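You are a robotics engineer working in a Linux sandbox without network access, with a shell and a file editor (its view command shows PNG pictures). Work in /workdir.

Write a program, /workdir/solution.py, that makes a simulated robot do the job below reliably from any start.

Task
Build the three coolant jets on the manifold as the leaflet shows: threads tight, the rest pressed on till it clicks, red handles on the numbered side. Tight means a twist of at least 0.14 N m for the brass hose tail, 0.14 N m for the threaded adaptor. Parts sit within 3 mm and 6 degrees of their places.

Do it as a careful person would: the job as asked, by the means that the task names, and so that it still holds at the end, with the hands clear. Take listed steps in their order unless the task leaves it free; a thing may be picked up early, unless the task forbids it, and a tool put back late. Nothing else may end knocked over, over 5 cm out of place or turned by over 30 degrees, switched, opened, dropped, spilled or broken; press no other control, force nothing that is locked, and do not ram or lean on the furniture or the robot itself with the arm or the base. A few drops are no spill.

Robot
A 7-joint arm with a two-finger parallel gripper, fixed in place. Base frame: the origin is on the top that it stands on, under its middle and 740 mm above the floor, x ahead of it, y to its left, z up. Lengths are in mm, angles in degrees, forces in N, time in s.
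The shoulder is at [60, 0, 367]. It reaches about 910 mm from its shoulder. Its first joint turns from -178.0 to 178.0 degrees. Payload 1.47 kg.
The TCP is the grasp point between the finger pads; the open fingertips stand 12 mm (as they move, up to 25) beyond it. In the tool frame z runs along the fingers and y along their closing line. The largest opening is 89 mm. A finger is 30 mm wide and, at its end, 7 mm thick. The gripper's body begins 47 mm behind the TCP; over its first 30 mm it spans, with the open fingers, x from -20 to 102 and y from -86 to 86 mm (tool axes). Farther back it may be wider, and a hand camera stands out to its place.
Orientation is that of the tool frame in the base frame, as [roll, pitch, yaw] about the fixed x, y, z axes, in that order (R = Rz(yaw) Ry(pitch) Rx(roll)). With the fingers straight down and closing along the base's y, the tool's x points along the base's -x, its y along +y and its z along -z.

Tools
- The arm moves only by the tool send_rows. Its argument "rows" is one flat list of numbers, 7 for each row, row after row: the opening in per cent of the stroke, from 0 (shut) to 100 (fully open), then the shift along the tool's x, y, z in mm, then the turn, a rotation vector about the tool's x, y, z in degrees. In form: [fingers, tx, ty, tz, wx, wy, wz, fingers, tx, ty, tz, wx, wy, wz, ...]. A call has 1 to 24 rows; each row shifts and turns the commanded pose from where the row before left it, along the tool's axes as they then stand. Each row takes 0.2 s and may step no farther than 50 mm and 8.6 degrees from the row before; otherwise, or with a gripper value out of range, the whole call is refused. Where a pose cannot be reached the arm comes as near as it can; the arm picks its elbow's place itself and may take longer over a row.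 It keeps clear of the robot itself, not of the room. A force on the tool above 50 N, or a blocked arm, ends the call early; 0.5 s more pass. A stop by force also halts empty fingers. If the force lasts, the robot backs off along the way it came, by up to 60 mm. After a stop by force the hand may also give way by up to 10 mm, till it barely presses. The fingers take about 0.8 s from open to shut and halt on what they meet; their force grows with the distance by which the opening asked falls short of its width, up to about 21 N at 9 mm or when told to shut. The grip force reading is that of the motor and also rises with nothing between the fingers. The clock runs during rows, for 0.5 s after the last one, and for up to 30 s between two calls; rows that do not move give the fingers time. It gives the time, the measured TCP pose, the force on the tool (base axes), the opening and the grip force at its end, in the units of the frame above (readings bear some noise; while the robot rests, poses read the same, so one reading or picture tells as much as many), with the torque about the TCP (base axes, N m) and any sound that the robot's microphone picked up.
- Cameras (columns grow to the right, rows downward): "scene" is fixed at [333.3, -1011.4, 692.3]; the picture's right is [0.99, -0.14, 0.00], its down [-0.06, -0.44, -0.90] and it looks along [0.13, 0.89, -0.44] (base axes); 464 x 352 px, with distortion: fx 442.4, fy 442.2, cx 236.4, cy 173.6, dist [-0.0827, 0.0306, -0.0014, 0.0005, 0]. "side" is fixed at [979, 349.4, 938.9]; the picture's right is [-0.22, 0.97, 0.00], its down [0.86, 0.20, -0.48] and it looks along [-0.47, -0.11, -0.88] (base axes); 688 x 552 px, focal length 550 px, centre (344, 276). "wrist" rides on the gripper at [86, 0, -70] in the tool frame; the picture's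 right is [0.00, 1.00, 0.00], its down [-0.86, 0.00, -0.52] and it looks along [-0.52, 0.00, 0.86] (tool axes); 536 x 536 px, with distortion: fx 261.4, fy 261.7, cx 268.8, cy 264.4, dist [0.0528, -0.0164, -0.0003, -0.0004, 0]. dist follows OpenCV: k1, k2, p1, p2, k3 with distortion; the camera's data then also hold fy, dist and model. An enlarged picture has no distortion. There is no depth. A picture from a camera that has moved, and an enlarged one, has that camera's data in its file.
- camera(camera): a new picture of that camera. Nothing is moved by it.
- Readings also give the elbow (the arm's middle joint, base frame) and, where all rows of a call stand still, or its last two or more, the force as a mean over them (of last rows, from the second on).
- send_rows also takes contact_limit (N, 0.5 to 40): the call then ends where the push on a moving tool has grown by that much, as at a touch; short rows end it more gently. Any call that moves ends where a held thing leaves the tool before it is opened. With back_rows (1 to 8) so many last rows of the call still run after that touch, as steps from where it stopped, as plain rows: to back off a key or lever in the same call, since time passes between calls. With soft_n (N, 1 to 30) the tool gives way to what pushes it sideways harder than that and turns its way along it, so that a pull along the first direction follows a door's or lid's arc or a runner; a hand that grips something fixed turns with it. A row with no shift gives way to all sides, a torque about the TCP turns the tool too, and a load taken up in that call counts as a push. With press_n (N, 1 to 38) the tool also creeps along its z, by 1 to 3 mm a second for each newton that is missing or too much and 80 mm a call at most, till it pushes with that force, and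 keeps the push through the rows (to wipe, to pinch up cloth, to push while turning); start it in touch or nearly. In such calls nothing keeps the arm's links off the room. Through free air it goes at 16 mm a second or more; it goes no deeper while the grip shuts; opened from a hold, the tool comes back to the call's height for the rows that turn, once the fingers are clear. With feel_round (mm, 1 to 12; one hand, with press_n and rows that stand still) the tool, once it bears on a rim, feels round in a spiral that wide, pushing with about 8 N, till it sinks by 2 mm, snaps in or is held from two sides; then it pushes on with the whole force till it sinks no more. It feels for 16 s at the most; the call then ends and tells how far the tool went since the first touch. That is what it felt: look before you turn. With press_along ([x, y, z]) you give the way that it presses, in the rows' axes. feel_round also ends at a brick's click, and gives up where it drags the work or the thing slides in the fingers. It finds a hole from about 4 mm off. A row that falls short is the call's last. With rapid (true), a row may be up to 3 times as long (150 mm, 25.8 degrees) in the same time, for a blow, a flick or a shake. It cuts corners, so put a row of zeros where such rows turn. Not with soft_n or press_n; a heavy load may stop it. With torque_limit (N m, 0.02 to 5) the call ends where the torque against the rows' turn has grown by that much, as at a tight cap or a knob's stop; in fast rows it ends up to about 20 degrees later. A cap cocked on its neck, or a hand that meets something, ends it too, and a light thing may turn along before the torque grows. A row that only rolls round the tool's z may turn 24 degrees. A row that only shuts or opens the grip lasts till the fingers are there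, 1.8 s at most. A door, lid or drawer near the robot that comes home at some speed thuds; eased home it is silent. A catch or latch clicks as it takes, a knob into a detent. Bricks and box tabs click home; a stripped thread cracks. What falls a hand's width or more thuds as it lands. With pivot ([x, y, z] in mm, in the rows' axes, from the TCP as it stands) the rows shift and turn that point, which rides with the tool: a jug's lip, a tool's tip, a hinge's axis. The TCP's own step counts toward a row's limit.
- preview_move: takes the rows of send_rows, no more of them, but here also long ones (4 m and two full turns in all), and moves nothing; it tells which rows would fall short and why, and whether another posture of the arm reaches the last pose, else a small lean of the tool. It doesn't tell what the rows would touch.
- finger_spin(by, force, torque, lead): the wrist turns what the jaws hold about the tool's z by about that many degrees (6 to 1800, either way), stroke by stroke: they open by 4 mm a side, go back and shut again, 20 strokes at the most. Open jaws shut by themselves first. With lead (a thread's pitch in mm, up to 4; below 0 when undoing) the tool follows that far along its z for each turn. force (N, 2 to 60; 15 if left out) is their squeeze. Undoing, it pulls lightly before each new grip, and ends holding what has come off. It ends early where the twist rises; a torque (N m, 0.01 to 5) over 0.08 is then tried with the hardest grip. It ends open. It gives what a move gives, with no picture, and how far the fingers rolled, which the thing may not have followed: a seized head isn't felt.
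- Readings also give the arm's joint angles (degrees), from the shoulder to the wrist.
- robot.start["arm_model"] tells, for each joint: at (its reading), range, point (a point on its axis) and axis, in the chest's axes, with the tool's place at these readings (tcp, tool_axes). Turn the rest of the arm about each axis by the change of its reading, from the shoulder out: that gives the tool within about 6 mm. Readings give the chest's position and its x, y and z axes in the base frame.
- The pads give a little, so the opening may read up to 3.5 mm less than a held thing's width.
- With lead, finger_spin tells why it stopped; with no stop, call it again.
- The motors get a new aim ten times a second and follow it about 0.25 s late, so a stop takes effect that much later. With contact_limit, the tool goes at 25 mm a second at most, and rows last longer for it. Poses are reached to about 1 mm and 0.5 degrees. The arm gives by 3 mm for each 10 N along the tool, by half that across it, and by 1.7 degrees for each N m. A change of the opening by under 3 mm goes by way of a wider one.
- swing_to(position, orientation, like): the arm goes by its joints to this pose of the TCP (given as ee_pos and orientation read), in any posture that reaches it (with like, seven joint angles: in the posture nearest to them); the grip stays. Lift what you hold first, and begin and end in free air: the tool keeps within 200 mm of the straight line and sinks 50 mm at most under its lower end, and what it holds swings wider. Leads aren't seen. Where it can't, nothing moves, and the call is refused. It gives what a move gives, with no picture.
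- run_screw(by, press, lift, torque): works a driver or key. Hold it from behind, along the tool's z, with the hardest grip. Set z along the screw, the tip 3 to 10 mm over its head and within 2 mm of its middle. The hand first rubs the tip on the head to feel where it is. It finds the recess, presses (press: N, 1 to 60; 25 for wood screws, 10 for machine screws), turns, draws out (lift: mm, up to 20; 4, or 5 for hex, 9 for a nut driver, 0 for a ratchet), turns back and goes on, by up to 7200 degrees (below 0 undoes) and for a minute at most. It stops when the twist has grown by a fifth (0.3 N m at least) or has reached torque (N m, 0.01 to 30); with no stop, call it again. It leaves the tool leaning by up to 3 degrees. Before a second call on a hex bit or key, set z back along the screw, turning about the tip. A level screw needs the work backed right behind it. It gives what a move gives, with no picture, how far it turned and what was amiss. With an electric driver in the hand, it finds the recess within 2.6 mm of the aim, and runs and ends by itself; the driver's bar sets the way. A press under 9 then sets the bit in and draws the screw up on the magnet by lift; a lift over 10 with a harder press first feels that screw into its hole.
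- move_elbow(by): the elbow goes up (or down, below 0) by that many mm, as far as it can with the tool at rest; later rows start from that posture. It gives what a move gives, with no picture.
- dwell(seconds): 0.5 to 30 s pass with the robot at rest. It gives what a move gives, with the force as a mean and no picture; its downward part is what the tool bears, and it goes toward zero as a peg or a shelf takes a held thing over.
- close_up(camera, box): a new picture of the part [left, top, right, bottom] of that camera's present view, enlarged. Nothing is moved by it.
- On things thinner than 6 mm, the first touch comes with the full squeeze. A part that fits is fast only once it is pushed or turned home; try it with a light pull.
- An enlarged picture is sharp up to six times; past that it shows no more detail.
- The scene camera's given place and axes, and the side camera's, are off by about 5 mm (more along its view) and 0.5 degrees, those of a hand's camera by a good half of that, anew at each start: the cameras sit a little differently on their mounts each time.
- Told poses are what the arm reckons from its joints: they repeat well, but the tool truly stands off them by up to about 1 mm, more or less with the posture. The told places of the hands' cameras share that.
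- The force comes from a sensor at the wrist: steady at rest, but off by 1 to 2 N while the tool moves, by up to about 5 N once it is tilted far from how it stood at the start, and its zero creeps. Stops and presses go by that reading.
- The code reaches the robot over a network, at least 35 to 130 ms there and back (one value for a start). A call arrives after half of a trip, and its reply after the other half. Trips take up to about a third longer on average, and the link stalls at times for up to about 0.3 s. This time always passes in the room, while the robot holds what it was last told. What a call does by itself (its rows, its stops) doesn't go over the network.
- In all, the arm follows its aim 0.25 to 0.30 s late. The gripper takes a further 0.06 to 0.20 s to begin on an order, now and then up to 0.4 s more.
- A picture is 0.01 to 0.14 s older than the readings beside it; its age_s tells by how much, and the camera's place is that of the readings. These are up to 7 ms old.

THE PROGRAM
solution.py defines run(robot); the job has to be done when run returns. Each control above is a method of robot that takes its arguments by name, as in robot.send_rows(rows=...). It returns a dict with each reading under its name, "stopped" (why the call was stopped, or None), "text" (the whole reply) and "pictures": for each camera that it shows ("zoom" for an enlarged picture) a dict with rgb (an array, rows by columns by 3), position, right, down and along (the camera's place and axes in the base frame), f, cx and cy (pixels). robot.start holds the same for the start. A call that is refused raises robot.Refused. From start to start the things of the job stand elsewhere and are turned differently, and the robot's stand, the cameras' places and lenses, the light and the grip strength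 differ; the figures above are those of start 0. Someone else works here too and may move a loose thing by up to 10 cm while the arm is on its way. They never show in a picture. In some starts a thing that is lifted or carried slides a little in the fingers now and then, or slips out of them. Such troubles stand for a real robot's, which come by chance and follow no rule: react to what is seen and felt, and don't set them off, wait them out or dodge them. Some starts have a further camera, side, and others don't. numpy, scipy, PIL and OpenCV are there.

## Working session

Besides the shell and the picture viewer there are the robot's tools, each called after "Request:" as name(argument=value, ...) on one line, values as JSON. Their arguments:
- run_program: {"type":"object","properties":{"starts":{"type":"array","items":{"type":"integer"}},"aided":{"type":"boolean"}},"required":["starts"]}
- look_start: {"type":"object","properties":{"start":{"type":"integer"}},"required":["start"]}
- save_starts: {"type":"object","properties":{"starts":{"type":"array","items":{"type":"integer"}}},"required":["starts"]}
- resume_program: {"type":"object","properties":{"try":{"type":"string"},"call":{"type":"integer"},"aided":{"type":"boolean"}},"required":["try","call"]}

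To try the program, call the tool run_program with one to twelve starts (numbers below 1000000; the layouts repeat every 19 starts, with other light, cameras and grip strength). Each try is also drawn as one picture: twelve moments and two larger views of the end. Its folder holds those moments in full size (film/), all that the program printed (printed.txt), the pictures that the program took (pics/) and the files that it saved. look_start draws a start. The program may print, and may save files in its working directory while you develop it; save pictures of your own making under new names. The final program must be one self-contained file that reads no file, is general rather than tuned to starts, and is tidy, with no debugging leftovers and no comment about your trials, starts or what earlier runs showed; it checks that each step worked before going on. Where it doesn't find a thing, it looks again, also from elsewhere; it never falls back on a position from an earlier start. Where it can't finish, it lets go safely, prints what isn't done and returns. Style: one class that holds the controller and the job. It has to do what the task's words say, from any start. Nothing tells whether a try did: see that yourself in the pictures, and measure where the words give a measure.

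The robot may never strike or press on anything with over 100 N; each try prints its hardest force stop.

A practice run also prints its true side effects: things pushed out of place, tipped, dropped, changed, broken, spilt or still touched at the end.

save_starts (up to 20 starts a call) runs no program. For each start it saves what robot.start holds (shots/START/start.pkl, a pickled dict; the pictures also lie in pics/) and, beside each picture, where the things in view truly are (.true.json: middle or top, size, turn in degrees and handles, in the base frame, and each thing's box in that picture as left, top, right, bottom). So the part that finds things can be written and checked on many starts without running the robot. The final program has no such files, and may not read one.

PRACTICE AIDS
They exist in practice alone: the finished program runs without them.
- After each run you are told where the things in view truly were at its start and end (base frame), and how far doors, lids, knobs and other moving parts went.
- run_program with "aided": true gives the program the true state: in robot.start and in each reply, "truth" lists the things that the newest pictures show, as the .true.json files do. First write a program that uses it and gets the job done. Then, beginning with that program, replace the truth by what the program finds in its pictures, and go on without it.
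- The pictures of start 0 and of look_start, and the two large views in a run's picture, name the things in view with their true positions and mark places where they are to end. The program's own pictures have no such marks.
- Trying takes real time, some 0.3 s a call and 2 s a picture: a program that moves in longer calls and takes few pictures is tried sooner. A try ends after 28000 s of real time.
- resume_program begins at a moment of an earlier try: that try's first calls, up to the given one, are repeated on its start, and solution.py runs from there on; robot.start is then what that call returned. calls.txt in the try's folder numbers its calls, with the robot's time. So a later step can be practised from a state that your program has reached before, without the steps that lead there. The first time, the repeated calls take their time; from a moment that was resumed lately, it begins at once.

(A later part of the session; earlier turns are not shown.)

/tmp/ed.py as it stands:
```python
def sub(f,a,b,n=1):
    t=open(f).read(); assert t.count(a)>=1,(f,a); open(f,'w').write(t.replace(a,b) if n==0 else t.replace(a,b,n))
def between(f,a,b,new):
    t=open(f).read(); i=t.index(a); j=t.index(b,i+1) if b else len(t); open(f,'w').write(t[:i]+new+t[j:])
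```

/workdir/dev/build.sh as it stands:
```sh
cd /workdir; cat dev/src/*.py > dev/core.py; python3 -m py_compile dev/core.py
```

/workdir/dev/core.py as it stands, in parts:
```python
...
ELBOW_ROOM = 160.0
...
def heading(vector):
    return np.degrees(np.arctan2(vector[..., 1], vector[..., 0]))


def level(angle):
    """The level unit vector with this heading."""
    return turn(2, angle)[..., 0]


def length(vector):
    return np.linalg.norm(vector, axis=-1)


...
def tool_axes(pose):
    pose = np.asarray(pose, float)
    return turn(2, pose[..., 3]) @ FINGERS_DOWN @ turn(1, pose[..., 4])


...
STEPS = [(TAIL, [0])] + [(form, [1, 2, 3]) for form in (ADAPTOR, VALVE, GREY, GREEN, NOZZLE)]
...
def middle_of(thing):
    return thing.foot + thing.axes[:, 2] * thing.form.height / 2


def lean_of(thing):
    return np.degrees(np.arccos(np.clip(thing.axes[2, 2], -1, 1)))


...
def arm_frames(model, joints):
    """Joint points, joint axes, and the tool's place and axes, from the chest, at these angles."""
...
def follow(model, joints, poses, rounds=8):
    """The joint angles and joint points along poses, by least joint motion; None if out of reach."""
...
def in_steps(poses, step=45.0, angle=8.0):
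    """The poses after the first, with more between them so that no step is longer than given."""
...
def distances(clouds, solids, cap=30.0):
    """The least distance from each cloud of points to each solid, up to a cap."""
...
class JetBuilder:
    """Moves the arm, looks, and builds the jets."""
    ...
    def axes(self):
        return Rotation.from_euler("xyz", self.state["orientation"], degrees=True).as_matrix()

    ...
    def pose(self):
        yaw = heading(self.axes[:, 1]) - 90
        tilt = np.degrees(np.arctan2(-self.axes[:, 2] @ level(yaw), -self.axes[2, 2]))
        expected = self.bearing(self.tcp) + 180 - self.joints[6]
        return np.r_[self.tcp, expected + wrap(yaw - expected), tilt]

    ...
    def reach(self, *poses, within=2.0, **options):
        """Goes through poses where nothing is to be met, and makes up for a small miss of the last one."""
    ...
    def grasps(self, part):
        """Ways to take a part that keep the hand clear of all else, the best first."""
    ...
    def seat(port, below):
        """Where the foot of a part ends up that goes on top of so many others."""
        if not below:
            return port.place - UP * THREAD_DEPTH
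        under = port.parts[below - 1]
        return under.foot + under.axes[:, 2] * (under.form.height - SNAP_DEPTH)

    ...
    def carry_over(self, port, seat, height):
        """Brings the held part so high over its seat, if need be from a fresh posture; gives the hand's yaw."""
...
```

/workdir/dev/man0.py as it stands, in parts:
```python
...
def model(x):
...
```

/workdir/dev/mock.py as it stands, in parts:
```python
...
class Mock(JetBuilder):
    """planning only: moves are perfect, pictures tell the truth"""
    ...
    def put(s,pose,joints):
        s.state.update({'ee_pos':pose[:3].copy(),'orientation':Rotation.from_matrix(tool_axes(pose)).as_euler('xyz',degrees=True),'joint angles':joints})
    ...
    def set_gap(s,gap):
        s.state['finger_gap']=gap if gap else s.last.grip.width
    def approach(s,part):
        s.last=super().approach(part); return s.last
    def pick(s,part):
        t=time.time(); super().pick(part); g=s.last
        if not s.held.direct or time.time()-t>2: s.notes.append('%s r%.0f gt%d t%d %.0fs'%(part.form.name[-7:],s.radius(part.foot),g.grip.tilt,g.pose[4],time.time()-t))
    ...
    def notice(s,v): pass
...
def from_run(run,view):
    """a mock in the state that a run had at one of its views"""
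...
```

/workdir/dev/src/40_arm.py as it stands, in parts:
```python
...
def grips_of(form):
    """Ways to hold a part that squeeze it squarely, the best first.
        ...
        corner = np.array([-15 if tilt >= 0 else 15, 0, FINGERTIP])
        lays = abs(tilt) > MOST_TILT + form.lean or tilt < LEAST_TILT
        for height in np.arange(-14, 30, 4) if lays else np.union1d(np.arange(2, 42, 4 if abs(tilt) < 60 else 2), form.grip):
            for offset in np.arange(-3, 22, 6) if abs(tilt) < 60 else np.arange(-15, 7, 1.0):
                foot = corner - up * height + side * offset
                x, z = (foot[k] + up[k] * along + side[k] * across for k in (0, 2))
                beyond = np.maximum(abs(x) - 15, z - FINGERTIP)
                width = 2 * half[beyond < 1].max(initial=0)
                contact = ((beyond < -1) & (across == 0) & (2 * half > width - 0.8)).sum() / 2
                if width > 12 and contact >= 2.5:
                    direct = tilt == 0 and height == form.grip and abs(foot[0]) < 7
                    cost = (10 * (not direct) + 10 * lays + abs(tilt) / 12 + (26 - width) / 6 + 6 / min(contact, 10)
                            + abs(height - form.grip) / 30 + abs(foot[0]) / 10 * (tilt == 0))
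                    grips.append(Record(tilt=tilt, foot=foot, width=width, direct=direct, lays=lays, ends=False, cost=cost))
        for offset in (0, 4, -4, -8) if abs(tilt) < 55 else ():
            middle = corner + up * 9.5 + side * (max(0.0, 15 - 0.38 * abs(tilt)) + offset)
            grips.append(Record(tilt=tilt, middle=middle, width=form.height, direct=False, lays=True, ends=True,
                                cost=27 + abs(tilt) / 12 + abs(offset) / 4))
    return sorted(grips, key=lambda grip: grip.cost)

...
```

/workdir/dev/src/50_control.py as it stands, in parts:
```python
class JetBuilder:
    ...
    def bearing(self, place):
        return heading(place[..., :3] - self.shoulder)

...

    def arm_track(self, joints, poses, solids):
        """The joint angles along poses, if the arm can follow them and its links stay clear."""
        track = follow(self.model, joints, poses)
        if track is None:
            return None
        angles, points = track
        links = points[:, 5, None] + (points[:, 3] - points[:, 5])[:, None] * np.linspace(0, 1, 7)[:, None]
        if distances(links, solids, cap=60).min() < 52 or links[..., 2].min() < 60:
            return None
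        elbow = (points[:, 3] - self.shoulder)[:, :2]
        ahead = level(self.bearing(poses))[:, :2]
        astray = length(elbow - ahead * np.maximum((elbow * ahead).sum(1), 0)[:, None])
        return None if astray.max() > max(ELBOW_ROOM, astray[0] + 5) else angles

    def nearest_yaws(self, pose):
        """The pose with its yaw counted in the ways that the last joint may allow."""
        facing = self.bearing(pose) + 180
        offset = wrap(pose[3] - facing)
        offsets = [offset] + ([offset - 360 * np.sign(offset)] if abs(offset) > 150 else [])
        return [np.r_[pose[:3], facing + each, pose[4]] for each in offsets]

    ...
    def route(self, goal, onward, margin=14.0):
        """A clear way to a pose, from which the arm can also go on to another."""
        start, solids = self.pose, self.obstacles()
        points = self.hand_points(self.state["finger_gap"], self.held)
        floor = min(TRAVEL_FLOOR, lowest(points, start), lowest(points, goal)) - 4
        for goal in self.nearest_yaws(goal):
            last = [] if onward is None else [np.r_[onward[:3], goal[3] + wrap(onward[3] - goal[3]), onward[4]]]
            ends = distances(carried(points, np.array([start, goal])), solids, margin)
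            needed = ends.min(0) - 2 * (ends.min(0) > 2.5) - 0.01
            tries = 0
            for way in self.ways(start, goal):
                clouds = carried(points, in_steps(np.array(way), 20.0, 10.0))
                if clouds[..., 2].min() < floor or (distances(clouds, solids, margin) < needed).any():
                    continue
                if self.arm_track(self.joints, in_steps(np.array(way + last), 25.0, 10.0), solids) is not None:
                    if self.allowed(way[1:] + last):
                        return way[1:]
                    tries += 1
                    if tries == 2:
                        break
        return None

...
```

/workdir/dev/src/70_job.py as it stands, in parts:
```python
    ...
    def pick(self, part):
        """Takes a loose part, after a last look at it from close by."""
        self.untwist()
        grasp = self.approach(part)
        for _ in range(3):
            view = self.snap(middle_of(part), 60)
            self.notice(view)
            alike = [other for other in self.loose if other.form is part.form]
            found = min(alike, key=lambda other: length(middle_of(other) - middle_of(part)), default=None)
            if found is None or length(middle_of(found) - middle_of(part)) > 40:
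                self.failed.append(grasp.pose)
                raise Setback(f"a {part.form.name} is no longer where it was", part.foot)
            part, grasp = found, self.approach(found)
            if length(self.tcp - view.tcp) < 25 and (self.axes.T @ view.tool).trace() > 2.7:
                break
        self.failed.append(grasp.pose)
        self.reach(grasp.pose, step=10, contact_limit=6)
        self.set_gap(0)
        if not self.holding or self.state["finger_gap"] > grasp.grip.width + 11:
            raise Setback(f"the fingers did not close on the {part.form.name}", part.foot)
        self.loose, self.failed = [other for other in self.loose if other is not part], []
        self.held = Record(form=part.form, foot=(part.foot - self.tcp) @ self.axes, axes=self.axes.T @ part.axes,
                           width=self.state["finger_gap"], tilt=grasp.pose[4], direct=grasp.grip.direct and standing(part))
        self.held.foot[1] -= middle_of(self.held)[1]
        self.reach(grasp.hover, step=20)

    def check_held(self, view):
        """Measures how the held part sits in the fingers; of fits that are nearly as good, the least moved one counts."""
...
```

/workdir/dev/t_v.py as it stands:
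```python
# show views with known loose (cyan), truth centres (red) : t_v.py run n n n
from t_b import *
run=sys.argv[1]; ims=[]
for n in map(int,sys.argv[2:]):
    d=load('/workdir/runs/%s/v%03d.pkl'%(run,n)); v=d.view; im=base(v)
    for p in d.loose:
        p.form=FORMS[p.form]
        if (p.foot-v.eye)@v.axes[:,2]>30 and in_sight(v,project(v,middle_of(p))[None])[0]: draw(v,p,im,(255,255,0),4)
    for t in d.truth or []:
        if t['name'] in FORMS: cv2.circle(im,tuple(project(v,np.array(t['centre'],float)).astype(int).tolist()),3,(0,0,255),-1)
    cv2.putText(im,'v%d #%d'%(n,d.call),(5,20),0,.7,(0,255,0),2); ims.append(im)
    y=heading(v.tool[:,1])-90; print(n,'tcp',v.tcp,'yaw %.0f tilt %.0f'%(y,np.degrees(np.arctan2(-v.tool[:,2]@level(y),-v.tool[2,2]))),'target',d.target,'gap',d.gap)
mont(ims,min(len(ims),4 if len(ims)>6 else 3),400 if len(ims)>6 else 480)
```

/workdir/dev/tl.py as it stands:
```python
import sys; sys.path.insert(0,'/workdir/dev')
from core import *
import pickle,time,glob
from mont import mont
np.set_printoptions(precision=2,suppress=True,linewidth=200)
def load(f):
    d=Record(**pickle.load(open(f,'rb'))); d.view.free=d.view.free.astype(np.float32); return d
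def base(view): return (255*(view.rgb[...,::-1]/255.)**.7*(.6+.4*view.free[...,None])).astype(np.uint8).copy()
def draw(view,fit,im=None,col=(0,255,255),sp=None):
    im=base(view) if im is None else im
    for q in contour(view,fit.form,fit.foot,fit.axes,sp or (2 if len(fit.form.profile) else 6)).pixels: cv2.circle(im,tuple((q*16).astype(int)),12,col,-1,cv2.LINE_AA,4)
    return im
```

View /workdir/runs/031_start99/film.png

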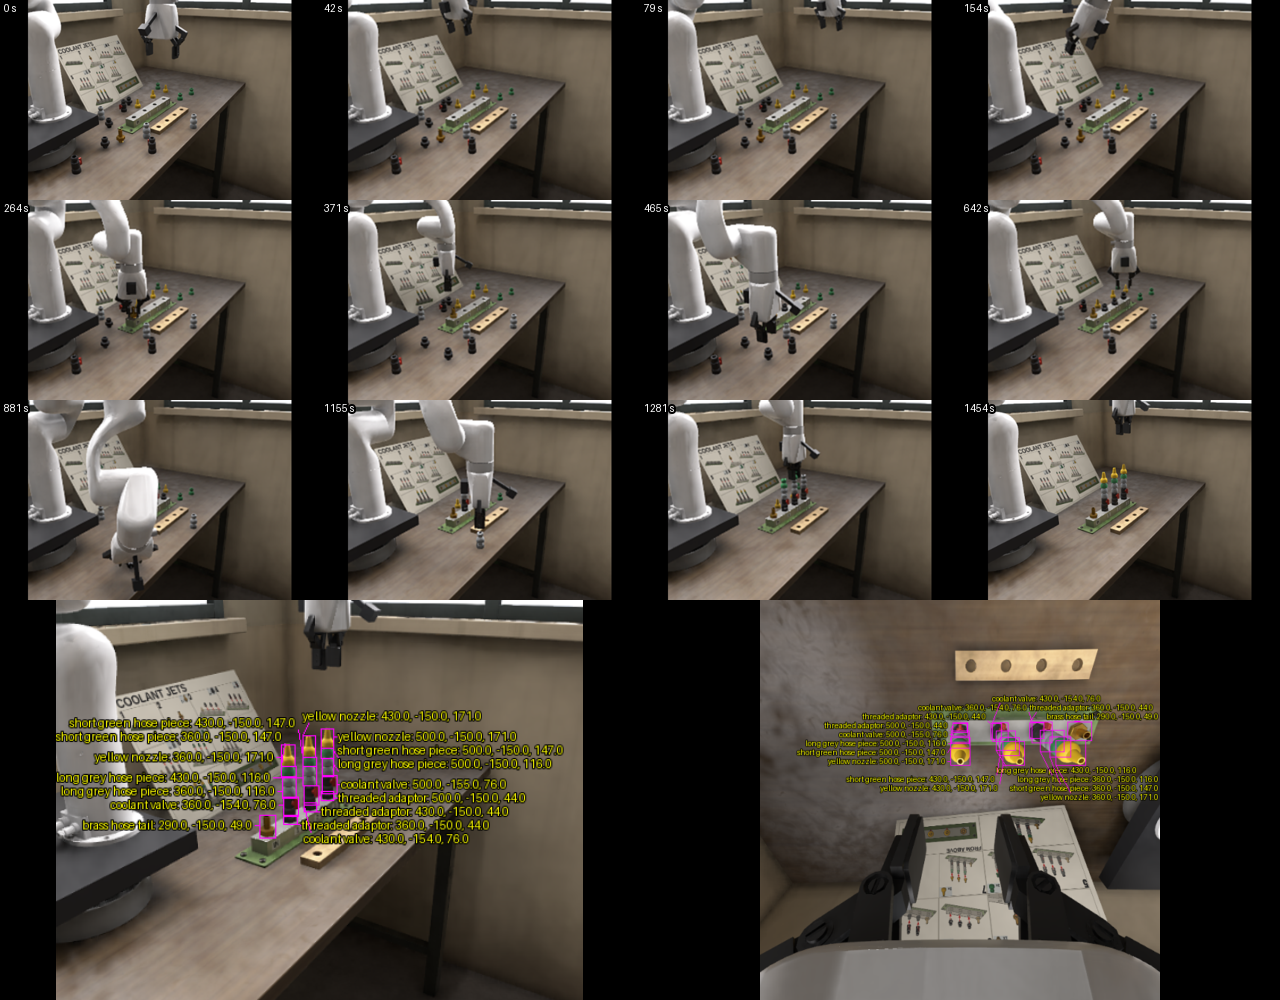

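```bash
cd /workdir; grep -v "push True\|tighten\| top v" runs/031_start103/log.txt | cut -c1-210 | head -70
```

```text
    swing_to [  72.  -35.  -45.  143.  -26.   66. -136.] -> [ 25. -21.  -2. 139.  -1.  52.   1.] [8.2, -25.1, 659.0] t 6.3
man [456.  173.4   0. ] 45.06 [0.99, -1.09, -3.42, -0.03, 0.11, -0.23] strip 0.93 leaflet 0.84
search v7..16 loose 16 lacking []
== brass hose tail 0 #55 t=221 real=535
>>> Trying again, as a brass hose tail is no longer where it was.
search v19..23 loose 16 lacking []
   #89 send_r [610.4, 312.6, 51.4] [-1.3, -0.7, -2.4] 0.0 ['stopped in row 3: the held thing left the tool']
>>> Trying again, as the brass hose tail slipped out of the fingers.
search v26..26 loose 16 lacking []
   #106 send_r [610.7, 314.9, 63.5] [0.6, 0.8, 2.0] 0.0 ['stopped in row 3: the held thing left the tool']
>>> Trying again, as the brass hose tail slipped out of the fingers.
search v29..33 loose 16 lacking []
    swing_to [ 71. -23. -30. 140. -16.  48.  13.] -> [ 23. -21.   0. 139.   0.  52.  -0.] [7.0, -23.1, 658.9] t 548.6
   #138 send_r [608.5, 309.8, 60.5] [-0.3, -0.1, 0.2] 0.0 ['stopped in row 3: the held thing left the tool']
>>> Trying again, as the brass hose tail slipped out of the fingers.
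search v36..36 loose 16 lacking []
 pick v37 #155 [598.5 275.   13.9] 0.82 err [ 0.5 -0.7  0.3] yaw -89/180.0 tilt 93.7/95 | pose [272.5 -27.7] gt 66.0 RELAY gap 28.8 foot [-17.4   0.   28.3]
 held v38 0.82 moved [ 1.3  0.2 -0.2] J [-43, 56, 16, 92, 24, 89, -152] err [-0.3 -0.1  1.7] yaw 113/-127.0 tilt 0.7/1
   #161 send_r [463.2, -70.2, 27.8] [-0.2, 0.1, 0.3] 28.8 ['TOUCH']
 put #163 [456.1 -52.8   0. ]
 pick v39 #171 [455.9 -53.5   0. ] 0.9 err [-0.1 -0.5  0.3] yaw -7/-127.0 tilt 0.0/0 | pose [202.9   0. ] gt 0 direct gap 24.8 foot [-0.  0. 37.]
 held v40 0.64 moved [-0.7  0.  -0.1] J [15, 7, 2, 156, -1, 17, -66] err [0.3 0.3 0.6] yaw 54/-66.0 tilt 0.9/0
   #177 send_r [381.8, 98.8, 67.1] [-0.5, 0.1, 0.2] 24.8 ['TOUCH']
   #194 send_r [381.7, 99.3, 63.4] [-0.4, -0.1, 0.6] 24.8 ['stopped in row 4: the torque grew by the amount asked']
== threaded adaptor 1 #202 t=731 real=1218
    swing_to [ 47. -10. -30. 150.  -8.  39.  51.] -> [ 23. -21.   0. 139.   0.  52.   0.] [7.0, -22.9, 659.0] t 734.9
 pick v43 #214 [621.6 216.6   0. ] 0.79 err [ 0.6 -0.4  0.2] yaw 45/165.0 tilt 0.0/0 | pose [254.9   0. ] gt 0 direct gap 24.8 foot [-0.   0.1 36.6]
 held v44 0.69 moved [ 0.2  0.1 -0.7] J [17, 15, 4, 144, -3, 21, -60] err [-0.1 -0.3  0.6] yaw 54/174.0 tilt 0.6/0
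   #219 send_r [431.4, 148.1, 66.5] [-0.4, 0.3, 0.6] 24.8 ['TOUCH']
   #236 send_r [431.5, 148.8, 63.6] [-0.4, -0.2, 0.3] 25.3 ['stopped in row 5: the torque grew by the amount asked']
== threaded adaptor 2 #244 t=815 real=1300
 pick v47 #253 [691.2 222.6  -0. ] 0.81 err [-0.8 -0.4  0.2] yaw 27/27.0 tilt 0.0/0 | pose [176.8   0. ] gt 0 direct gap 24.8 foot [-0.2 -0.  37.2]
 held v48 0.69 moved [ 0.8 -0.4 -0.6] J [22, 23, 3, 130, -2, 27, -56] err [-0.2 -0.3 -0.1] yaw 114/114.0 tilt 0.6/1
   #258 send_r [480.7, 197.0, 67.1] [-0.4, 0.1, 0.4] 24.8 ['TOUCH']
   #275 send_r [481.0, 198.2, 63.1] [-0.8, 0.2, -0.2] 24.8 ['stopped in row 4: the torque grew by the amount asked']
== threaded adaptor 3 #283 t=899 real=1378
 pick v51 #292 [644.1 335.    0. ] 0.83 err [-0.9  0.   0.3] yaw 28/-32.0 tilt 0.0/0 | pose [177.8   0. ] gt 0 direct gap 24.8 foot [ 0.1  0.  37.3]
 held v52 0.68 moved [ 0.6 -0.  -0.9] J [26, 32, 2, 114, -2, 34, -54] err [ 0.  -0.5  0.8] yaw 114/54.0 tilt 0.8/0
   #297 send_r [530.3, 246.7, 67.3] [-0.3, 0.4, 0.1] 24.8 ['TOUCH']
   #314 send_r [529.5, 247.8, 64.3] [-1.6, 0.9, 0.2] 24.8 ['stopped in row 3: the torque grew by the amount asked']
== coolant valve 1 #323 t=984 real=1459
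 pick v55 #331 [276.3  89.    0. ] 0.77 err [-1.4  1.4  0.2] yaw 41/42.0 tilt 0.0/0 | pose [131.4   0. ] gt 0 direct gap 22.8 foot [-0.4  0.  40.9]
>>> Trying again, as swing_to was refused: it found no way there; nothing moved.
>>> Trying again, as swing_to was refused: it found no way there; nothing moved.
    swing_to [ 152.   52. -115.  170.   58.   56.   31.] -> [ 23. -21.   0. 139.   0.  53.  -0.] [7.0, -22.0, 658.9] t 1016.3
 held v56 0.70 moved [ 0.6  0.1 -0.3] J [16, 10, 6, 144, -2, 27, 69] err [-0.7  0.5  0.3] yaw 46/45.0 tilt 0.4/0
   #347 send_r [431.2, 148.7, 92.1] [-0.9, -0.8, 2.9] 22.8 ['heard: snap']
== coolant valve 2 #351 t=1036 real=1521
 pick v58 #359 [580.1  57.7  -0. ] 0.84 err [-0.8  0.9  0.2] yaw 38/37.0 tilt 0.0/0 | pose [127.8   0. ] gt 0 direct gap 22.8 foot [ 0.5  0.1 40.7]
 held v59 0.73 moved [ 0.   0.1 -0.7] J [21, 19, 4, 130, -2, 31, 72] err [-1.   0.7  0.7] yaw 45/44.0 tilt 0.1/0
   #370 send_r [480.4, 198.2, 91.6] [-0.4, -1.1, 0.8] 22.8 ['heard: snap']
== coolant valve 3 #374 t=1069 real=1553
 pick v61 #383 [522.7   5.5   0. ] 0.77 err [ 1.3 -0.6  0.2] yaw -105/-106.0 tilt 0.0/0 | pose [-14.6   0. ] gt 0 direct gap 22.8 foot [-0.7  0.  40.4]
 held v62 0.73 moved [ 0.5  0.1 -0.3] J [29, 28, -2, 114, 1, 37, 72] err [-0.8  0.5  0.4] yaw 45/44.0 tilt 0.4/0
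   #396 send_r [530.2, 247.6, 91.7] [-0.6, 0.3, 2.6] 22.8 ['heard: snap']
== long grey hose piece 1 #400 t=1112 real=1591
 pick v64 #409 [373.3   3.4   0. ] 0.76 err [0.3 0.4 0.2] yaw 0/-66.0 tilt 0.0/0 | pose [180.   0.] gt 0 direct gap 26.0 foot [ 0.1 -0.1 43.9]
 held v65 0.82 moved [ 0.2  0.1 -0.2] J [21, 2, 0, 143, 1, 34, 66] err [ 0.3 -0.6  0.8] yaw -45/-111.0 tilt 0.7/1
   #421 send_r [431.0, 149.0, 134.1] [-1.2, -0.3, 3.3] 26.0 ['heard: snap']
== long grey hose piece 2 #425 t=1150 real=1630
 pick v67 #433 [373.4 -70.    0. ] 0.81 err [ 0.4 -0.   0.2] yaw 0/-136.0 tilt 0.0/0 | pose [150.   0.] gt 0 direct gap 25.5 foot [ 0.7  0.  43.8]
 held v68 0.81 moved [ 0.3  0.  -0.5] J [27, 13, -2, 129, 1, 38, 69] err [-0.2  0.   0.9] yaw -15/-151.0 tilt 0.7/0
   #445 send_r [479.8, 198.8, 133.9] [0.1, -1.3, 2.9] 25.5 ['heard: snap']
== long grey hose piece 3 #449 t=1184 real=1667
 pick v70 #457 [ 380.7 -127.9    0. ] 0.86 err [-0.3  0.1  0.2] yaw 0/-138.0 tilt 0.0/0 | pose [150.   0.] gt 0 direct gap 26.0 foot [ 0.1 -0.  44.3]
 held v71 0.80 moved [ 0.5  0.2 -0.5] J [33, 23, -6, 114, 3, 43, 70] err [0.  0.2 0.6] yaw -14/-153.0 tilt 0.3/1
   #470 send_r [529.6, 248.2, 134.4] [-1.0, -0.4, 1.8] 26.0 ['heard: snap']
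== short green hose piece 1 #474 t=1220 real=1703
>>> Trying again, as a short green hose piece is no longer where it was.
search v75..74 loose 6 lacking []
```

```bash
cd /workdir; grep -B6 -A8 "arm was blocked" runs/031_start108/log.txt | cut -c1-230 | head -40; grep -B3 -A12 "slipped" runs/031_start99/log.txt | grep -v "push True" | cut -c1-200
```

```text
 held v70 0.92 moved [-0.   0.   0.3] J [-61, -13, -6, 151, -2, 42, -65] err [-0.5 -0.4 -0.1] yaw 15/30.0 tilt 0.4/0
   #576 send_r [199.3, -319.4, 178.2] [-0.8, -1.6, 9.9] 25.2 ['heard: snap']
  push True 15 peak [ 2.1 13.1] at [-0.1  0.2 -0.2] left [-0.1  0.2  3. ]
 top v71 #580 (array([ 0. , -0.2,  0.5]), 'err [-0.3 -0.2  0. ] yaw 0/30.0 tilt 0.4/0')
== yellow nozzle 3 #580 t=1056 real=1361
search v72..74 loose 1 lacking []
   #597 send_r [177.3, 51.3, 87.0] [-1.7, -1.5, -0.5] 41.6 ["stopped in row 2: the arm was blocked (arm near the robot's body)"]
>>> Trying again, as the hand was stopped: stopped in row 2: the arm was blocked (arm near the robot's body); the commanded pose is now the measured one.
    swing_to [-16.  -1.  38. 117.   3.  87.   6.] -> [-69. -21.   0. 139.   0.  52.  -0.] [38.9, 53.9, 658.9] t 1148.7
search v77..76 loose 1 lacking []
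 pick v77 #615 [152.2  45.1   0. ] 0.93 err [-0.8  0.1  0. ] yaw 0/-142.0 tilt 0.0/0 | pose [165. -34.] gt -34 RELAY gap 26.0 foot [14.1  0.  28.5]
 held v78 0.85 moved [ 0.3 -0.  -0.3] J [-36, 20, 15, 138, -6, 57, 5] err [-0.6  0.4  0.3] yaw -5/-148.0 tilt 0.2/0
 put #622 [315.  -95.1   0. ]
 pick v79 #630 [315.4 -95.3   0. ] 0.96 err [-0.6 -0.3  0. ] yaw 0/-148.0 tilt 0.0/0 | pose [165.   0.] gt 0 direct gap 25.6 foot [-0.6 -0.  26.7]
 held v80 0.90 moved [ 0.   0.1 -0.1] J [-58, -27, -3, 162, -2, 44, -59] err [ 0.3  0.1 -0. ] yaw 15/-133.0 tilt 0.0/0
   #647 send_r [200.4, -249.3, 178.1] [-0.7, -1.3, 9.5] 25.6 ['heard: snap']
 pick v44 #339 [ -10.5 -181.8    0. ] 0.87 err [-1.   0.4  0.2] yaw 92/90.0 tilt 0.0/0 | pose [391.9 -24. ] gt -24 RELAY gap 22.9 foot [ 1.4 -0.1 46.5]
 held v45 0.71 moved [-1.5 -0.2  2.4] J [-63, 11, -22, 147, 18, 47, 8] err [ 0.4  1.4 -1.2] yaw 132/130.0 tilt 0.9/0
 put #346 [ 115.  -265.5    0. ]
>>> Trying again, as the coolant valve slipped out of the fingers.
    swing_to [ -41.  -14.  -38.  148.  -13.   44. -107.] -> [-24. -21.   0. 138.   0.  53.   0.] [9.0, 22.9, 659.0] t 841.6
search v48..47 loose 10 lacking []
 pick v48 #374 [ 113.7 -265.6   13. ] 0.8 err [ 0.4 -0.2 -0.4] yaw 137/138.0 tilt 92.0/92 | pose [ 47.6 -38. ] gt 54 RELAY gap 22.9 foot [-17.9   0.   37.5]
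 held v49 0.76 moved [ 1.  -0.1 -1.4] J [-66, 34, -19, 125, 60, 74, -163] err [-0.3 -0.3  1.3] yaw -58/-56.0 tilt 0.4/1
   #380 send_r [249.2, -335.5, 36.3] [0.3, 0.3, 0.7] 22.9 ['TOUCH']
 put #382 [ 265.7 -325.     0. ]
 pick v50 #391 [ 266.4 -324.5    0. ] 0.81 err [0.5 0.5 0.2] yaw -56/-56.0 tilt 0.0/0 | pose [34.2  0. ] gt 0 direct gap 22.9 foot [ 0.3  0.  40.7]
 held v51 0.72 moved [ 0.8 -0.  -1. ] J [26, 27, -44, 128, 31, 37, 49] err [ 0.2 -0.2  0.8] yaw 0/0.0 tilt 0.4/0
   #402 send_r [500.2, -149.7, 91.8] [-0.5, -0.8, 2.4] 22.9 ['heard: snap']
 top v52 #406 (array([-0.3,  0. , -0.2]), 'err [-0.   1.3  0. ] yaw -0/-1.0 tilt 0.2/0')
== long grey hose piece 1 #406 t=954 real=1323
--
 put #473 [354.5 -24.8   0. ]
 pick v61 #481 [353.5 -24.8   0. ] 0.82 err [0.5 0.2 0.2] yaw 0/-9.0 tilt 0.0/0 | pose [180.   0.] gt 0 direct gap 25.5 foot [-0.2  0.  43.8]
   #483 send_r [498.0, -147.3, 170.8] [0.4, 0.3, 0.2] 0.0 ['heard: thud', 'stopped in row 20: the held thing left the tool']
>>> Trying again, as the long grey hose piece slipped out of the fingers.
 top v63 #490 False
>>> Trying again, as the long grey hose piece did not stay in its place.
    swing_to [-14.   3.  -5. 124.   0.  52.  -1.] -> [-24. -21.  -1. 139.   0.  52.   0.] [5.9, 21.8, 658.8] t 1082.2
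search v64..64 loose 7 lacking []
 pick v65 #506 [ 459.7 -129.2   20.5] 0.67 err [-0.  -2.  -0.5] yaw -168/136.0 tilt 103.3/103 | pose [260.3 -29.3] gt 74.0 RELAY gap 25.9 foot [-17.5  -0.2  29.2]
 held v66 0.81 moved [ 1.8 -0.2 -2.2] J [-37, 48, -2, 104, -31, 89, 163] err [ 0.6 -0.5  0.9] yaw -153/-23.0 tilt 7.1/8
   #513 send_r [238.5, -311.0, 28.3] [0.3, 0.3, 1.0] 25.9 ['TOUCH']
 put #515 [ 220.2 -310.5    0. ]
 pick v67 #524 [ 220.3 -310.4    0. ] 0.8 err [ 0.3 -0.4  0.2] yaw 0/-22.0 tilt 0.0/0 | pose [120.   0.] gt 0 direct gap 25.5 foot [ 0.2  0.  43.6]
 held v68 0.80 moved [ 0.3 -0.  -1. ] J [-66, 20, 48, 128, -22, 40, 87] err [ 0.2 -1.3  1.1] yaw -30/-52.0 tilt 0.5/0
   #536 send_r [499.6, -150.2, 133.7] [-0.3, -0.7, 4.6] 25.5 ['heard: snap']
--
== short green hose piece 2 #567 t=1221 real=1632
 pick v73 #575 [ 696.6 -189.3    0. ] 0.88 err [-0.4 -0.3  0. ] yaw 0/24.0 tilt 0.0/0 | pose [165.   0.] gt 0 direct gap 25.2 foot [-0.6 -0.  26.8]
   #577 send_r [514.0, -164.5, 195.2] [0.5, 0.5, 0.0] 0.0 ['heard: thud', 'stopped in row 14: the held thing left the tool']
>>> Trying again, as the short green hose piece slipped out of the fingers.
search v75..74 loose 5 lacking []
 pick v75 #591 [ 624.4 -209.2    0. ] 0.87 err [-0.6  0.8  0. ] yaw 0/-21.0 tilt 0.0/0 | pose [165.   0.] gt 0 direct gap 25.2 foot [-0.4 -0.  27.4]
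 held v76 0.88 moved [ 0.9 -0.1 -1.5] J [-1, -1, -21, 142, -1, 39, 68] err [ 0.5 -1.4  0.6] yaw -75/-96.0 tilt 0.6/0
   #603 send_r [429.8, -149.8, 158.1] [1.1, 0.1, 4.0] 25.2 ['heard: snap']
 top v77 #607 (array([-0.2,  0. , -0.1]), 'err [ 0.1 -0.1 -0.1] yaw -0/-96.0 tilt 0.2/0')
== short green hose piece 3 #607 t=1293 real=1708
 pick v78 #615 [675.9  -6.5   0. ] 0.84 err [-0.1  0.5  0. ] yaw 0/118.0 tilt 0.0/0 | pose [120.   0.] gt 0 direct gap 24.8 foot [ 0.7 -0.  26.5]
 held v79 0.83 moved [ 0.8 -0.1 -1.2] J [1, 11, -20, 128, 5, 42, 68] err [-0.  -0.4  1.1] yaw -30/88.0 tilt 0.4/0
   #627 send_r [500.4, -149.0, 157.7] [-0.9, -0.6, 3.2] 24.8 ['heard: snap']
 top v80 #631 (array([-0.1,  0. ,  0.2]), 'err [ 0.1 -0.1  0.2] yaw -0/88.0 tilt 0.3/0')
```

```bash
cd /workdir/dev; python3 t_v.py 031_start103 17 18 24 25 27 28 34 35; python3 - <<'EOF'
from t_b import *
for n in (17,18,19,24,25,26,27,28,34,35,36,37):
    d=load('/workdir/runs/031_start103/v%03d.pkl'%n)
    print(n,d.call,[(t['centre'],t['tilt'],t['yaw']) for t in d.truth if t['name']==TAIL.name])
EOF
sed -n 78,92p ../runs/031_start103/calls.txt
```

```text
17 tcp [750.5 302.6 100.6] yaw -148 tilt 12 target [744.35 299.37  23.3 ] gap 46.0
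18 tcp [682.3 271.8 257.7] yaw -156 tilt 13 target [744.35 299.37  15.  ] gap 45.3
24 tcp [606.1 310.6  86.5] yaw -130 tilt -6 target [603.63 308.32  13.02] gap 45.3
25 tcp [552.4 278.8 257.8] yaw -150 tilt 13 target [610.4 312.6  15. ] gap 44.9
27 tcp [605.5 309.5  86.6] yaw -124 tilt -8 target [603.08 305.91  13.06] gap 44.9
28 tcp [552.3 281.1 257.2] yaw -150 tilt 13 target [610.7 314.9  15. ] gap 44.9
34 tcp [606.3 310.1  89.4] yaw -124 tilt -20 target [601.39 301.89  12.38] gap 44.9
35 tcp [549.9 276.  257.4] yaw -150 tilt 13 target [608.5 309.8  15. ] gap 44.4
17 59 [([605.0, 307.0, 12.0], 95, 133.0)]
18 64 [([605.0, 307.0, 12.0], 95, 133.0)]
19 67 [([605.0, 307.0, 12.0], 95, 133.0)]
24 84 [([605.0, 307.0, 12.0], 95, 133.0)]
25 95 [([603.0, 306.0, 12.0], 95, 143.0)]
26 98 [([603.0, 306.0, 12.0], 95, 143.0)]
27 101 [([603.0, 306.0, 12.0], 95, 143.0)]
28 112 [([602.0, 302.0, 12.0], 95, 144.0)]
34 133 [([602.0, 302.0, 12.0], 95, 144.0)]
35 144 [([597.0, 299.0, 12.0], 95, 180.0)]
36 147 [([597.0, 299.0, 12.0], 95, 180.0)]
37 150 [([597.0, 299.0, 12.0], 95, 180.0)]
78 343.6 s preview_move
79 349.1 s send_rows
80 350.5 s send_rows
81 350.6 s close_up
82 367.6 s preview_move
83 370.5 s send_rows
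84 370.6 s close_up
85 377.7 s preview_move
86 379.6 s send_rows
87 383.0 s send_rows
88 384.3 s send_rows
89 385.4 s send_rows
90 388.0 s dwell
91 389.5 s send_rows
92 391.9 s send_rows
```

View /workdir/m1.png

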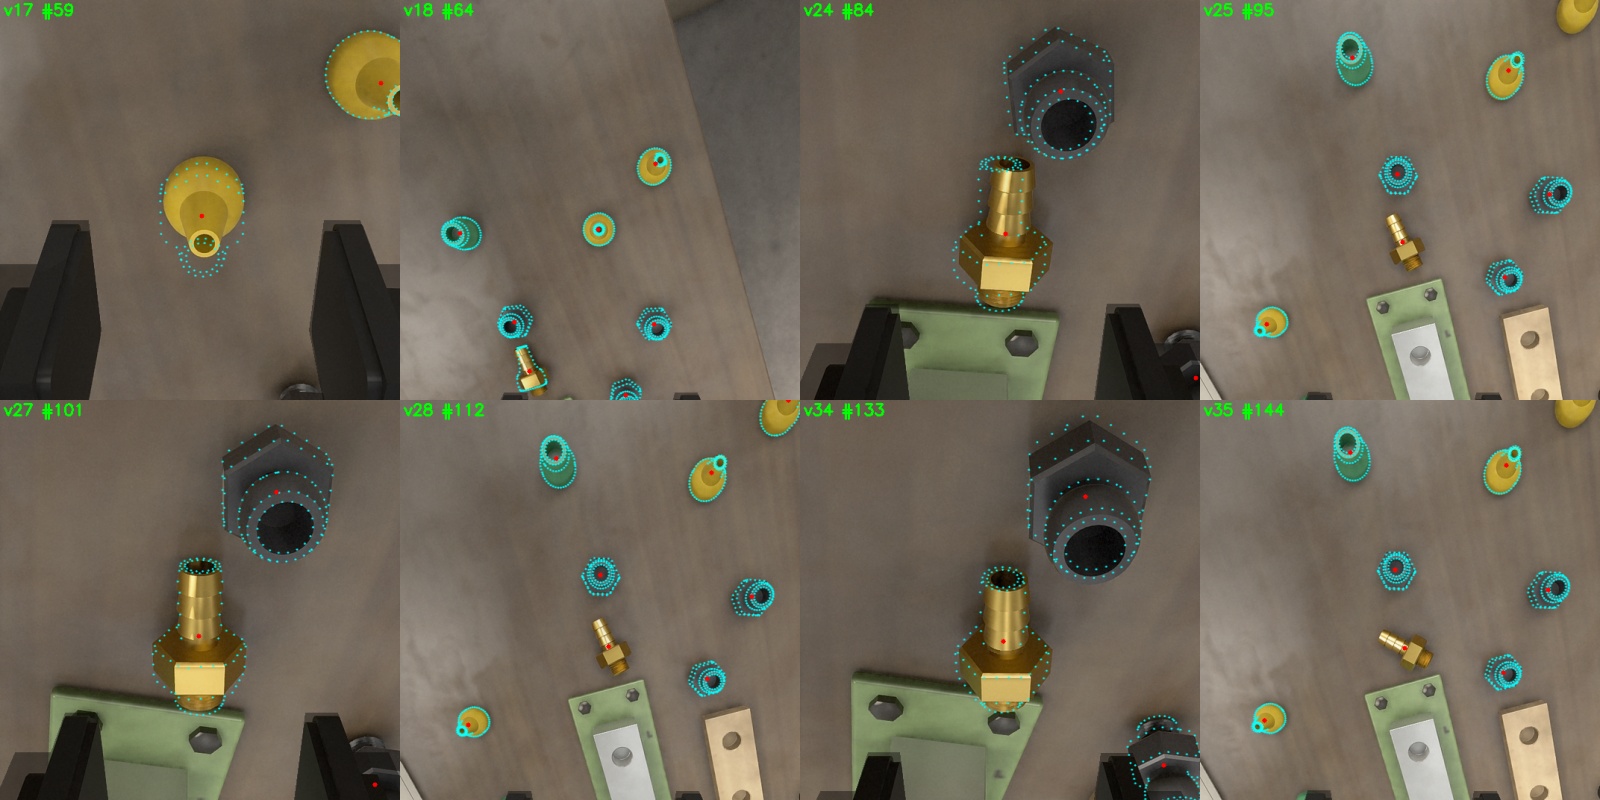

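```bash
cd /workdir/dev; cat > /tmp/t3.py <<'EOF'
import sys; sys.path.insert(0,'/workdir/dev')
from mock import *
for n in (24,27,34,37):
    s,d=from_run('031_start103',n); JetBuilder.notice(s,d.view)
    p=[p for p in s.loose if p.form is TAIL][0]
    print(n,middle_of(p),lean_of(p))
    for g in islice(s.grasps(p),3):
        ax=tool_axes(g.pose); tip=np.array([[-15,0,FINGERTIP],[15,0,FINGERTIP]])@ax.T+g.pose[:3]
        print('   ',g.grip.tilt,g.grip.lays,g.grip.width,g.pose,'tip z',tip[:,2],'along',(tip-p.foot)@p.axes[:,2])
EOF
python3 /tmp/t3.py; grep -h "pick v" ../runs/0[23]*/log.txt | grep "tilt [789][0-9]\.\|tilt 1[01][0-9]\." | cut -c1-200 | sed 's/err.*tilt/tilt/'
```

```text
24 [605.6 307.1  12.3] 93.47456624045716
    74.0 False 25.0 [611.8 313.7  30.5 226.2 -19.5] tip z [12.2  2.2] along [10.  38.8]
    74.0 False 25.0 [610.5 312.2  30.7 226.2 -19.5] tip z [12.3  2.3] along [ 8.  36.8]
    74.0 False 25.0 [610.5 312.3  31.7 226.2 -19.5] tip z [13.3  3.3] along [ 8.  36.8]
27 [603.  305.9  12.4] 93.40700993258406
    74.0 False 25.0 [608.1 313.4  30.6 235.6 -19.4] tip z [12.2  2.2] along [10.  38.8]
    74.0 False 25.0 [607.  311.8  30.7 235.6 -19.4] tip z [12.3  2.3] along [ 8.  36.8]
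    74.0 False 25.0 [607.  311.8  31.7 235.6 -19.4] tip z [13.3  3.3] along [ 8.  36.8]
34 [602.3 301.2  12.3] 93.84659035995203
    74.0 False 25.0 [607.4 308.9  30.5 236.5 -19.8] tip z [12.2  2. ] along [10.  38.8]
    74.0 False 25.0 [606.3 307.2  30.6 236.5 -19.8] tip z [12.4  2.2] along [ 8.  36.8]
    74.0 False 25.0 [606.3 307.3  31.6 236.5 -19.8] tip z [13.4  3.2] along [ 8.  36.8]
37 [597.5 298.3  12.3] 93.74113284277489
    66.0 False 25.0 [597.2 304.   30.6 272.5 -27.7] tip z [15.6  1.6] along [ 4.  31.4]
    66.0 False 25.0 [597.3 302.   30.7 272.5 -27.7] tip z [15.7  1.8] along [ 2.  29.4]
    66.0 False 25.0 [597.3 302.   31.7 272.5 -27.7] tip z [16.7  2.8] along [ 2.  29.4]
 pick v24 #132 [310.  -78.2  14.3] 0.73 tilt 94.3/95 | pose [-267.8    0. ] gt 0 RELAY gap 36.7 foot [  0.5 -18.2  14.6]
 pick v27 #155 [386.9 -72.3  14.9] 0.75 tilt 95.0/95 | pose [-74.9  53. ] gt -42 RELAY gap 27.5 foot [ 5.3  0.1 36.3]
 pick v13 #50 [590.2 291.4  14. ] 0.53 tilt 94.2/95 | pose [225.7  -4.2] gt 90 RELAY gap 28.8 foot [-25.    0.   16.2]
 pick v15 #65 [575.  356.9  13.8] 0.66 tilt 93.5/95 | pose [274.5 -27.5] gt 66.0 RELAY gap 26.5 foot [-16.5   0.   30.8]
 pick v52 #385 [737.8 270.4  13.9] 0.87 tilt 92.2/90 | pose [-127.1   58.2] gt -34 RELAY gap 25.6 foot [ 7.8 -0.1 41.9]
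 pick v69 #502 [696.3 284.5  13.8] 0.89 tilt 97.6/98 | pose [161.3   0. ] gt 0 RELAY gap 32.8 foot [ 1.  15.9 13. ]
 pick v71 #518 [581.5 370.5  13.9] 0.85 tilt 98.1/98 | pose [306.5 -20.1] gt 78.0 RELAY gap 26.5 foot [-17.1  -0.1  23.7]
 pick v86 #635 [578.5 320.8  14.6] 0.85 tilt 104.3/107 | pose [290.2 -22.3] gt 82.0 RELAY gap 26.0 foot [-16.9   0.   24.5]
 pick v13 #54 [ 239.4 -274.2   14.1] 0.7 tilt 94.4/95 | pose [101.8 -34.4] gt 60 RELAY gap 27.6 foot [-13.7   0.   31.5]
 pick v37 #155 [598.5 275.   13.9] 0.82 tilt 93.7/95 | pose [272.5 -27.7] gt 66.0 RELAY gap 28.8 foot [-17.4   0.   28.3]
 pick v15 #60 [ 596.5 -310.3   16.8] 0.77 tilt 100.4/95 | pose [61.7 58.4] gt -42 RELAY gap 27.5 foot [ 4.8 -0.1 35.8]
 pick v15 #72 [ 231.3 -151.    14.2] 0.77 tilt 94.6/95 | pose [203.4 -12. ] gt -12 RELAY gap 47.3 foot [ 2.5 23.2 15.8]
 pick v17 #88 [ 249.3 -192.7   13.9] 0.73 tilt 94.0/95 | pose [198.9 -40. ] gt 54 RELAY gap 27.5 foot [-12.2  -0.1  33. ]
 pick v48 #374 [ 113.7 -265.6   13. ] 0.8 tilt 92.0/92 | pose [ 47.6 -38. ] gt 54 RELAY gap 22.9 foot [-17.9   0.   37.5]
 pick v65 #506 [ 459.7 -129.2   20.5] 0.67 tilt 103.3/103 | pose [260.3 -29.3] gt 74.0 RELAY gap 25.9 foot [-17.5  -0.2  29.2]
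```

```bash
cd /workdir/dev; cat > /tmp/e6.py <<'EOF'
import sys; sys.path.insert(0,'/tmp')
from ed import *
f='/workdir/dev/src/40_arm.py'
sub(f,'''                contact = ((beyond < -1) & (across == 0) & (2 * half > width - 0.8)).sum() / 2
                if width > 12 and contact >= 2.5:
''','''                cover = -beyond[(across == 0) & (2 * half > width - 0.8)]
                if width > 12 and (cover > 1).sum() >= 5:
                    contact = np.clip(np.clip(cover, 0, 6).sum() / 12, 1.5, 10)
''')
sub(f,"6 / min(contact, 10)","6 / contact")
f='/workdir/dev/src/70_job.py'
sub(f,"        self.loose, self.failed = [other for other in self.loose if other is not part], []\n","        self.loose = [other for other in self.loose if other is not part]\n")
sub(f,"        self.reach(grasp.hover, step=20)\n","        self.reach(grasp.hover, step=20)\n        self.failed = []\n")
EOF
python3 /tmp/e6.py; sh build.sh; python3 /tmp/t3.py; python3 - <<'EOF'
from tl import *
for form,_ in STEPS:
    G=grips_of(form); out=[]
    for g in G:
        k=(int(g.tilt),'E'*g.ends)
        if k not in [o[0] for o in out]: out.append((k,round(g.cost,1)))
    print(form.name,len(G),' '.join('%d%s:%s'%(*k,c) for k,c in out[:24]))
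EOF
sed -n 322,340p ../runs/031_start103/calls.txt
```

```text
24 [605.6 307.1  12.3] 93.47456624045716
    74.0 False 25.0 [607.6 309.3  29.9 226.2 -19.5] tip z [11.5  1.5] along [ 4.  32.8]
    74.0 False 25.0 [609.  310.7  29.8 226.2 -19.5] tip z [11.4  1.4] along [ 6.  34.8]
    74.0 False 25.0 [606.3 307.8  30.  226.2 -19.5] tip z [11.6  1.6] along [ 2.  30.8]
27 [603.  305.9  12.4] 93.40700993258406
    70.0 False 25.0 [604.3 307.9  30.4 235.6 -23.4] tip z [13.6  1.7] along [ 2.  30.2]
    74.0 False 25.0 [604.7 308.4  29.9 235.6 -19.4] tip z [11.5  1.5] along [ 4.  32.8]
    74.0 False 25.0 [605.8 310.1  29.8 235.6 -19.4] tip z [11.4  1.4] along [ 6.  34.8]
34 [602.3 301.2  12.3] 93.84659035995203
    70.0 False 25.0 [603.7 303.3  30.4 236.5 -23.8] tip z [13.8  1.6] along [ 2.  30.2]
    70.0 False 25.0 [604.8 304.9  30.3 236.5 -23.8] tip z [13.6  1.5] along [ 4.  32.2]
    74.0 False 25.0 [604.  303.8  29.9 236.5 -19.8] tip z [11.6  1.5] along [ 4.  32.8]
37 [597.5 298.3  12.3] 93.74113284277489
    66.0 False 25.0 [597.3 302.   30.7 272.5 -27.7] tip z [15.7  1.8] along [ 2.  29.4]
    70.0 False 25.0 [597.4 300.7  30.4 272.5 -23.7] tip z [13.7  1.6] along [ 2.  30.2]
    66.0 False 25.0 [597.2 304.   30.6 272.5 -27.7] tip z [15.6  1.6] along [ 4.  31.4]
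brass hose tail 2017 0:1.2 12:12.0 -12:12.0 24:13.0 -24:13.0 34:13.9 -34:13.9 -42:14.6 44:14.8 54:15.5 60:16.0 66:16.5 70:16.8 74:17.1 0E:27.0 12E:28.0 -12E:28.0 90:28.5 -90:28.5 24E:29.0 -24E:29.0 106:29.7 -106:29.7 34E:29.8
threaded adaptor 1578 0:1.2 12:12.0 -12:12.0 24:13.0 -24:13.0 34:13.9 -34:13.9 -42:14.6 44:14.8 54:15.5 60:16.0 66:16.5 70:16.8 74:17.1 0E:27.0 12E:28.0 -12E:28.0 90:28.5 -90:28.5 24E:29.0 -24E:29.0 106:29.7 -106:29.7 34E:29.8
coolant valve 2185 0:1.1 12:12.1 -12:12.1 24:13.1 -24:13.1 34:14.0 -34:14.0 -42:14.6 44:14.8 54:15.6 60:16.1 66:16.6 70:17.0 74:17.3 78:17.6 0E:27.0 12E:28.0 -12E:28.0 90:28.7 -90:28.7 24E:29.0 -24E:29.0 34E:29.8 -34E:29.8
long grey hose piece 2615 0:0.8 12:11.9 -12:11.9 24:12.9 -24:12.9 34:13.7 -34:13.7 -42:14.4 44:14.6 54:15.4 60:15.9 66:16.4 70:16.7 74:17.0 78:17.3 0E:27.0 12E:28.0 -12E:28.0 90:28.3 -90:28.3 24E:29.0 -24E:29.0 106:29.6 -106:29.6
short green hose piece 1626 0:1.3 12:12.7 -12:12.7 24:13.9 -24:13.9 34:15.3 -34:15.3 -42:16.3 44:16.7 60:16.8 54:17.2 66:17.3 70:17.6 74:17.9 78:18.1 82:18.3 86:18.6 90:18.8 0E:27.0 12E:28.0 -12E:28.0 -90:28.4 24E:29.0 -24E:29.0
yellow nozzle 697 0:1.3 12:12.7 -12:12.7 24:13.9 -24:13.9 34:15.3 -34:15.3 60:16.8 -42:17.0 54:17.2 66:17.3 70:17.6 44:17.6 74:17.9 78:18.1 82:18.3 86:18.6 90:18.8 94:18.9 0E:27.0 12E:28.0 -12E:28.0 -90:28.4 24E:29.0
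322 984.5 s send_rows
323 984.6 s close_up
324 985.2 s preview_move
325 988.1 s send_rows
326 988.2 s close_up
327 993.4 s preview_move
328 994.9 s send_rows
329 998.5 s send_rows
330 999.7 s send_rows
331 1003.0 s send_rows
332 1007.1 s send_rows
333 1010.7 s send_rows
334 1016.3 s swing_to
335 1016.4 s preview_move
336 1019.9 s send_rows
337 1020.0 s close_up
338 1022.6 s send_rows
339 1023.8 s send_rows
340 1024.9 s send_rows
```

```bash
cd /workdir/dev; cat > /tmp/t4.py <<'EOF'
import sys; sys.path.insert(0,'/workdir/dev')
from mock import *
s,d=from_run('031_start103',55)
v=load('/workdir/runs/031_start103/v054.pkl').view
y=heading(v.tool[:,1])-90; pose=np.r_[v.tcp,y,0]; print(pose)
s.put(pose,follow(s.model,np.array([26, 32, 2, 114, -2, 34, -54.]),pose[None],20)[0][0]); s.state['finger_gap']=38
print(s.joints)
p=min((p for p in s.loose if p.form is VALVE),key=lambda p:length(p.foot-[276,89,0]))
g=s.approach(p); print(s.pose,s.joints)
s.pick(p); print(s.pose,s.joints)
try: print(s.carry_over(s.ports[1],s.seat(s.ports[1],1),37.5),s.notes,s.joints)
except Setback as e: print(e)
EOF
python3 /tmp/t4.py; ls ../runs/031_start103/pics | sed -n 1,5p; ls ../runs/031_start103/film | head -30
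```

```text
[ 529.7  247.3  113.  -210.1    0. ]
[ 47.7  32.3 -20.7 113.7  18.2  37.1  45.4]
[276.2  88.3 102.8 132.1   0. ] [ 48.6 -10.6 -34.8 175.4 -24.6  14.6  86. ]
[276.2  88.3 102.8 132.1   0. ] [ 15.6  -9.6   8.9 176.2   6.4  13.4  66. ]
135.05958804412543 ['POSTURE', 'POSTURE', 'POSTURE'] [ 12.3   9.8   9.  143.7  -3.5  26.6  69.3]
000_scene.json
000_scene.png
000_side.json
000_side.png
000_wrist.json
00_0s.png
01_28s.png
02_95s.png
03_159s.png
04_235s.png
05_368s.png
06_462s.png
07_677s.png
08_841s.png
09_1049s.png
10_1434s.png
11_1583s.png
```

```bash
cd /workdir/dev; cat > /tmp/e7.py <<'EOF'
import sys; sys.path.insert(0,'/tmp')
from ed import *
f='/workdir/dev/src/50_control.py'
between(f,'    def arm_track(self, joints, poses, solids):','    def nearest_yaws(self, pose):','''    def arm_clears(self, poses, solids):
        """Whether the arm can follow poses from where it is, with its links clear or at least no worse off than now."""
        track = follow(self.model, self.joints, poses)
        if track is None:
            return False
        points = np.vstack([[arm_frames(self.model, self.joints)[0] + self.model.chest], track[1]])
        links = points[:, 5, None] + (points[:, 3] - points[:, 5])[:, None] * np.linspace(0, 1, 7)[:, None]
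        room = np.c_[distances(links, solids, cap=60), links[..., 2].min(1) - 8]
        elbow = (points[:, 3] - self.shoulder)[:, :2]
        ahead = level(self.bearing(np.vstack([self.pose, poses])))[:, :2]
        astray = length(elbow - ahead * np.maximum((elbow * ahead).sum(1), 0)[:, None])
        return (room >= np.minimum(52, room[0] - 2)).all() and astray.max() < max(ELBOW_ROOM, astray[0] + 15)

''')
sub(f,"if self.arm_track(self.joints, in_steps(np.array(way + last), 25.0, 10.0), solids) is not None:","if self.arm_clears(in_steps(np.array(way + last), 25.0, 10.0), solids):")
EOF
python3 /tmp/e7.py; sh build.sh; grep -n "arm_track" *.py src/*.py | grep -v "^core"; python3 - <<'EOF'
from mock import *
s=Mock(0); print(s.model.limits.T)
EOF
python3 /tmp/t4.py
```

```text
t_p.py:15:            if n%2: print(s.on_manifold(place)[:2],'r%.0f'%s.radius(place),by,'room%.0f'%room,J.round(),'links',distances(links,solids,60).min().round(),'static',s.arm_track(J,pose[None],solids) is not None,'elbow',elbow.round(),'hoverIK',s.plain_joints(hover) is not None)
t_q.py:19:                else: r='track %s %s'%(s.arm_track(s.joints,d,solids) is not None,J.round())
[[-171. -112. -171.    1. -171.  -91. -171.]
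 [ 171.  114.  171.  177.  171.  174.  171.]]
[ 529.7  247.3  113.  -210.1    0. ]
[ 47.7  32.3 -20.7 113.7  18.2  37.1  45.4]
[276.2  88.3 102.8 132.1   0. ] [ 48.6 -10.6 -34.8 175.4 -24.6  14.6  86. ]
[276.2  88.3 102.8 132.1   0. ] [ 15.6  -9.6   8.9 176.2   6.4  13.4  66. ]
135.05958804412543 ['POSTURE', 'POSTURE', 'POSTURE'] [ 12.3   9.8   9.  143.7  -3.5  26.6  69.3]
```

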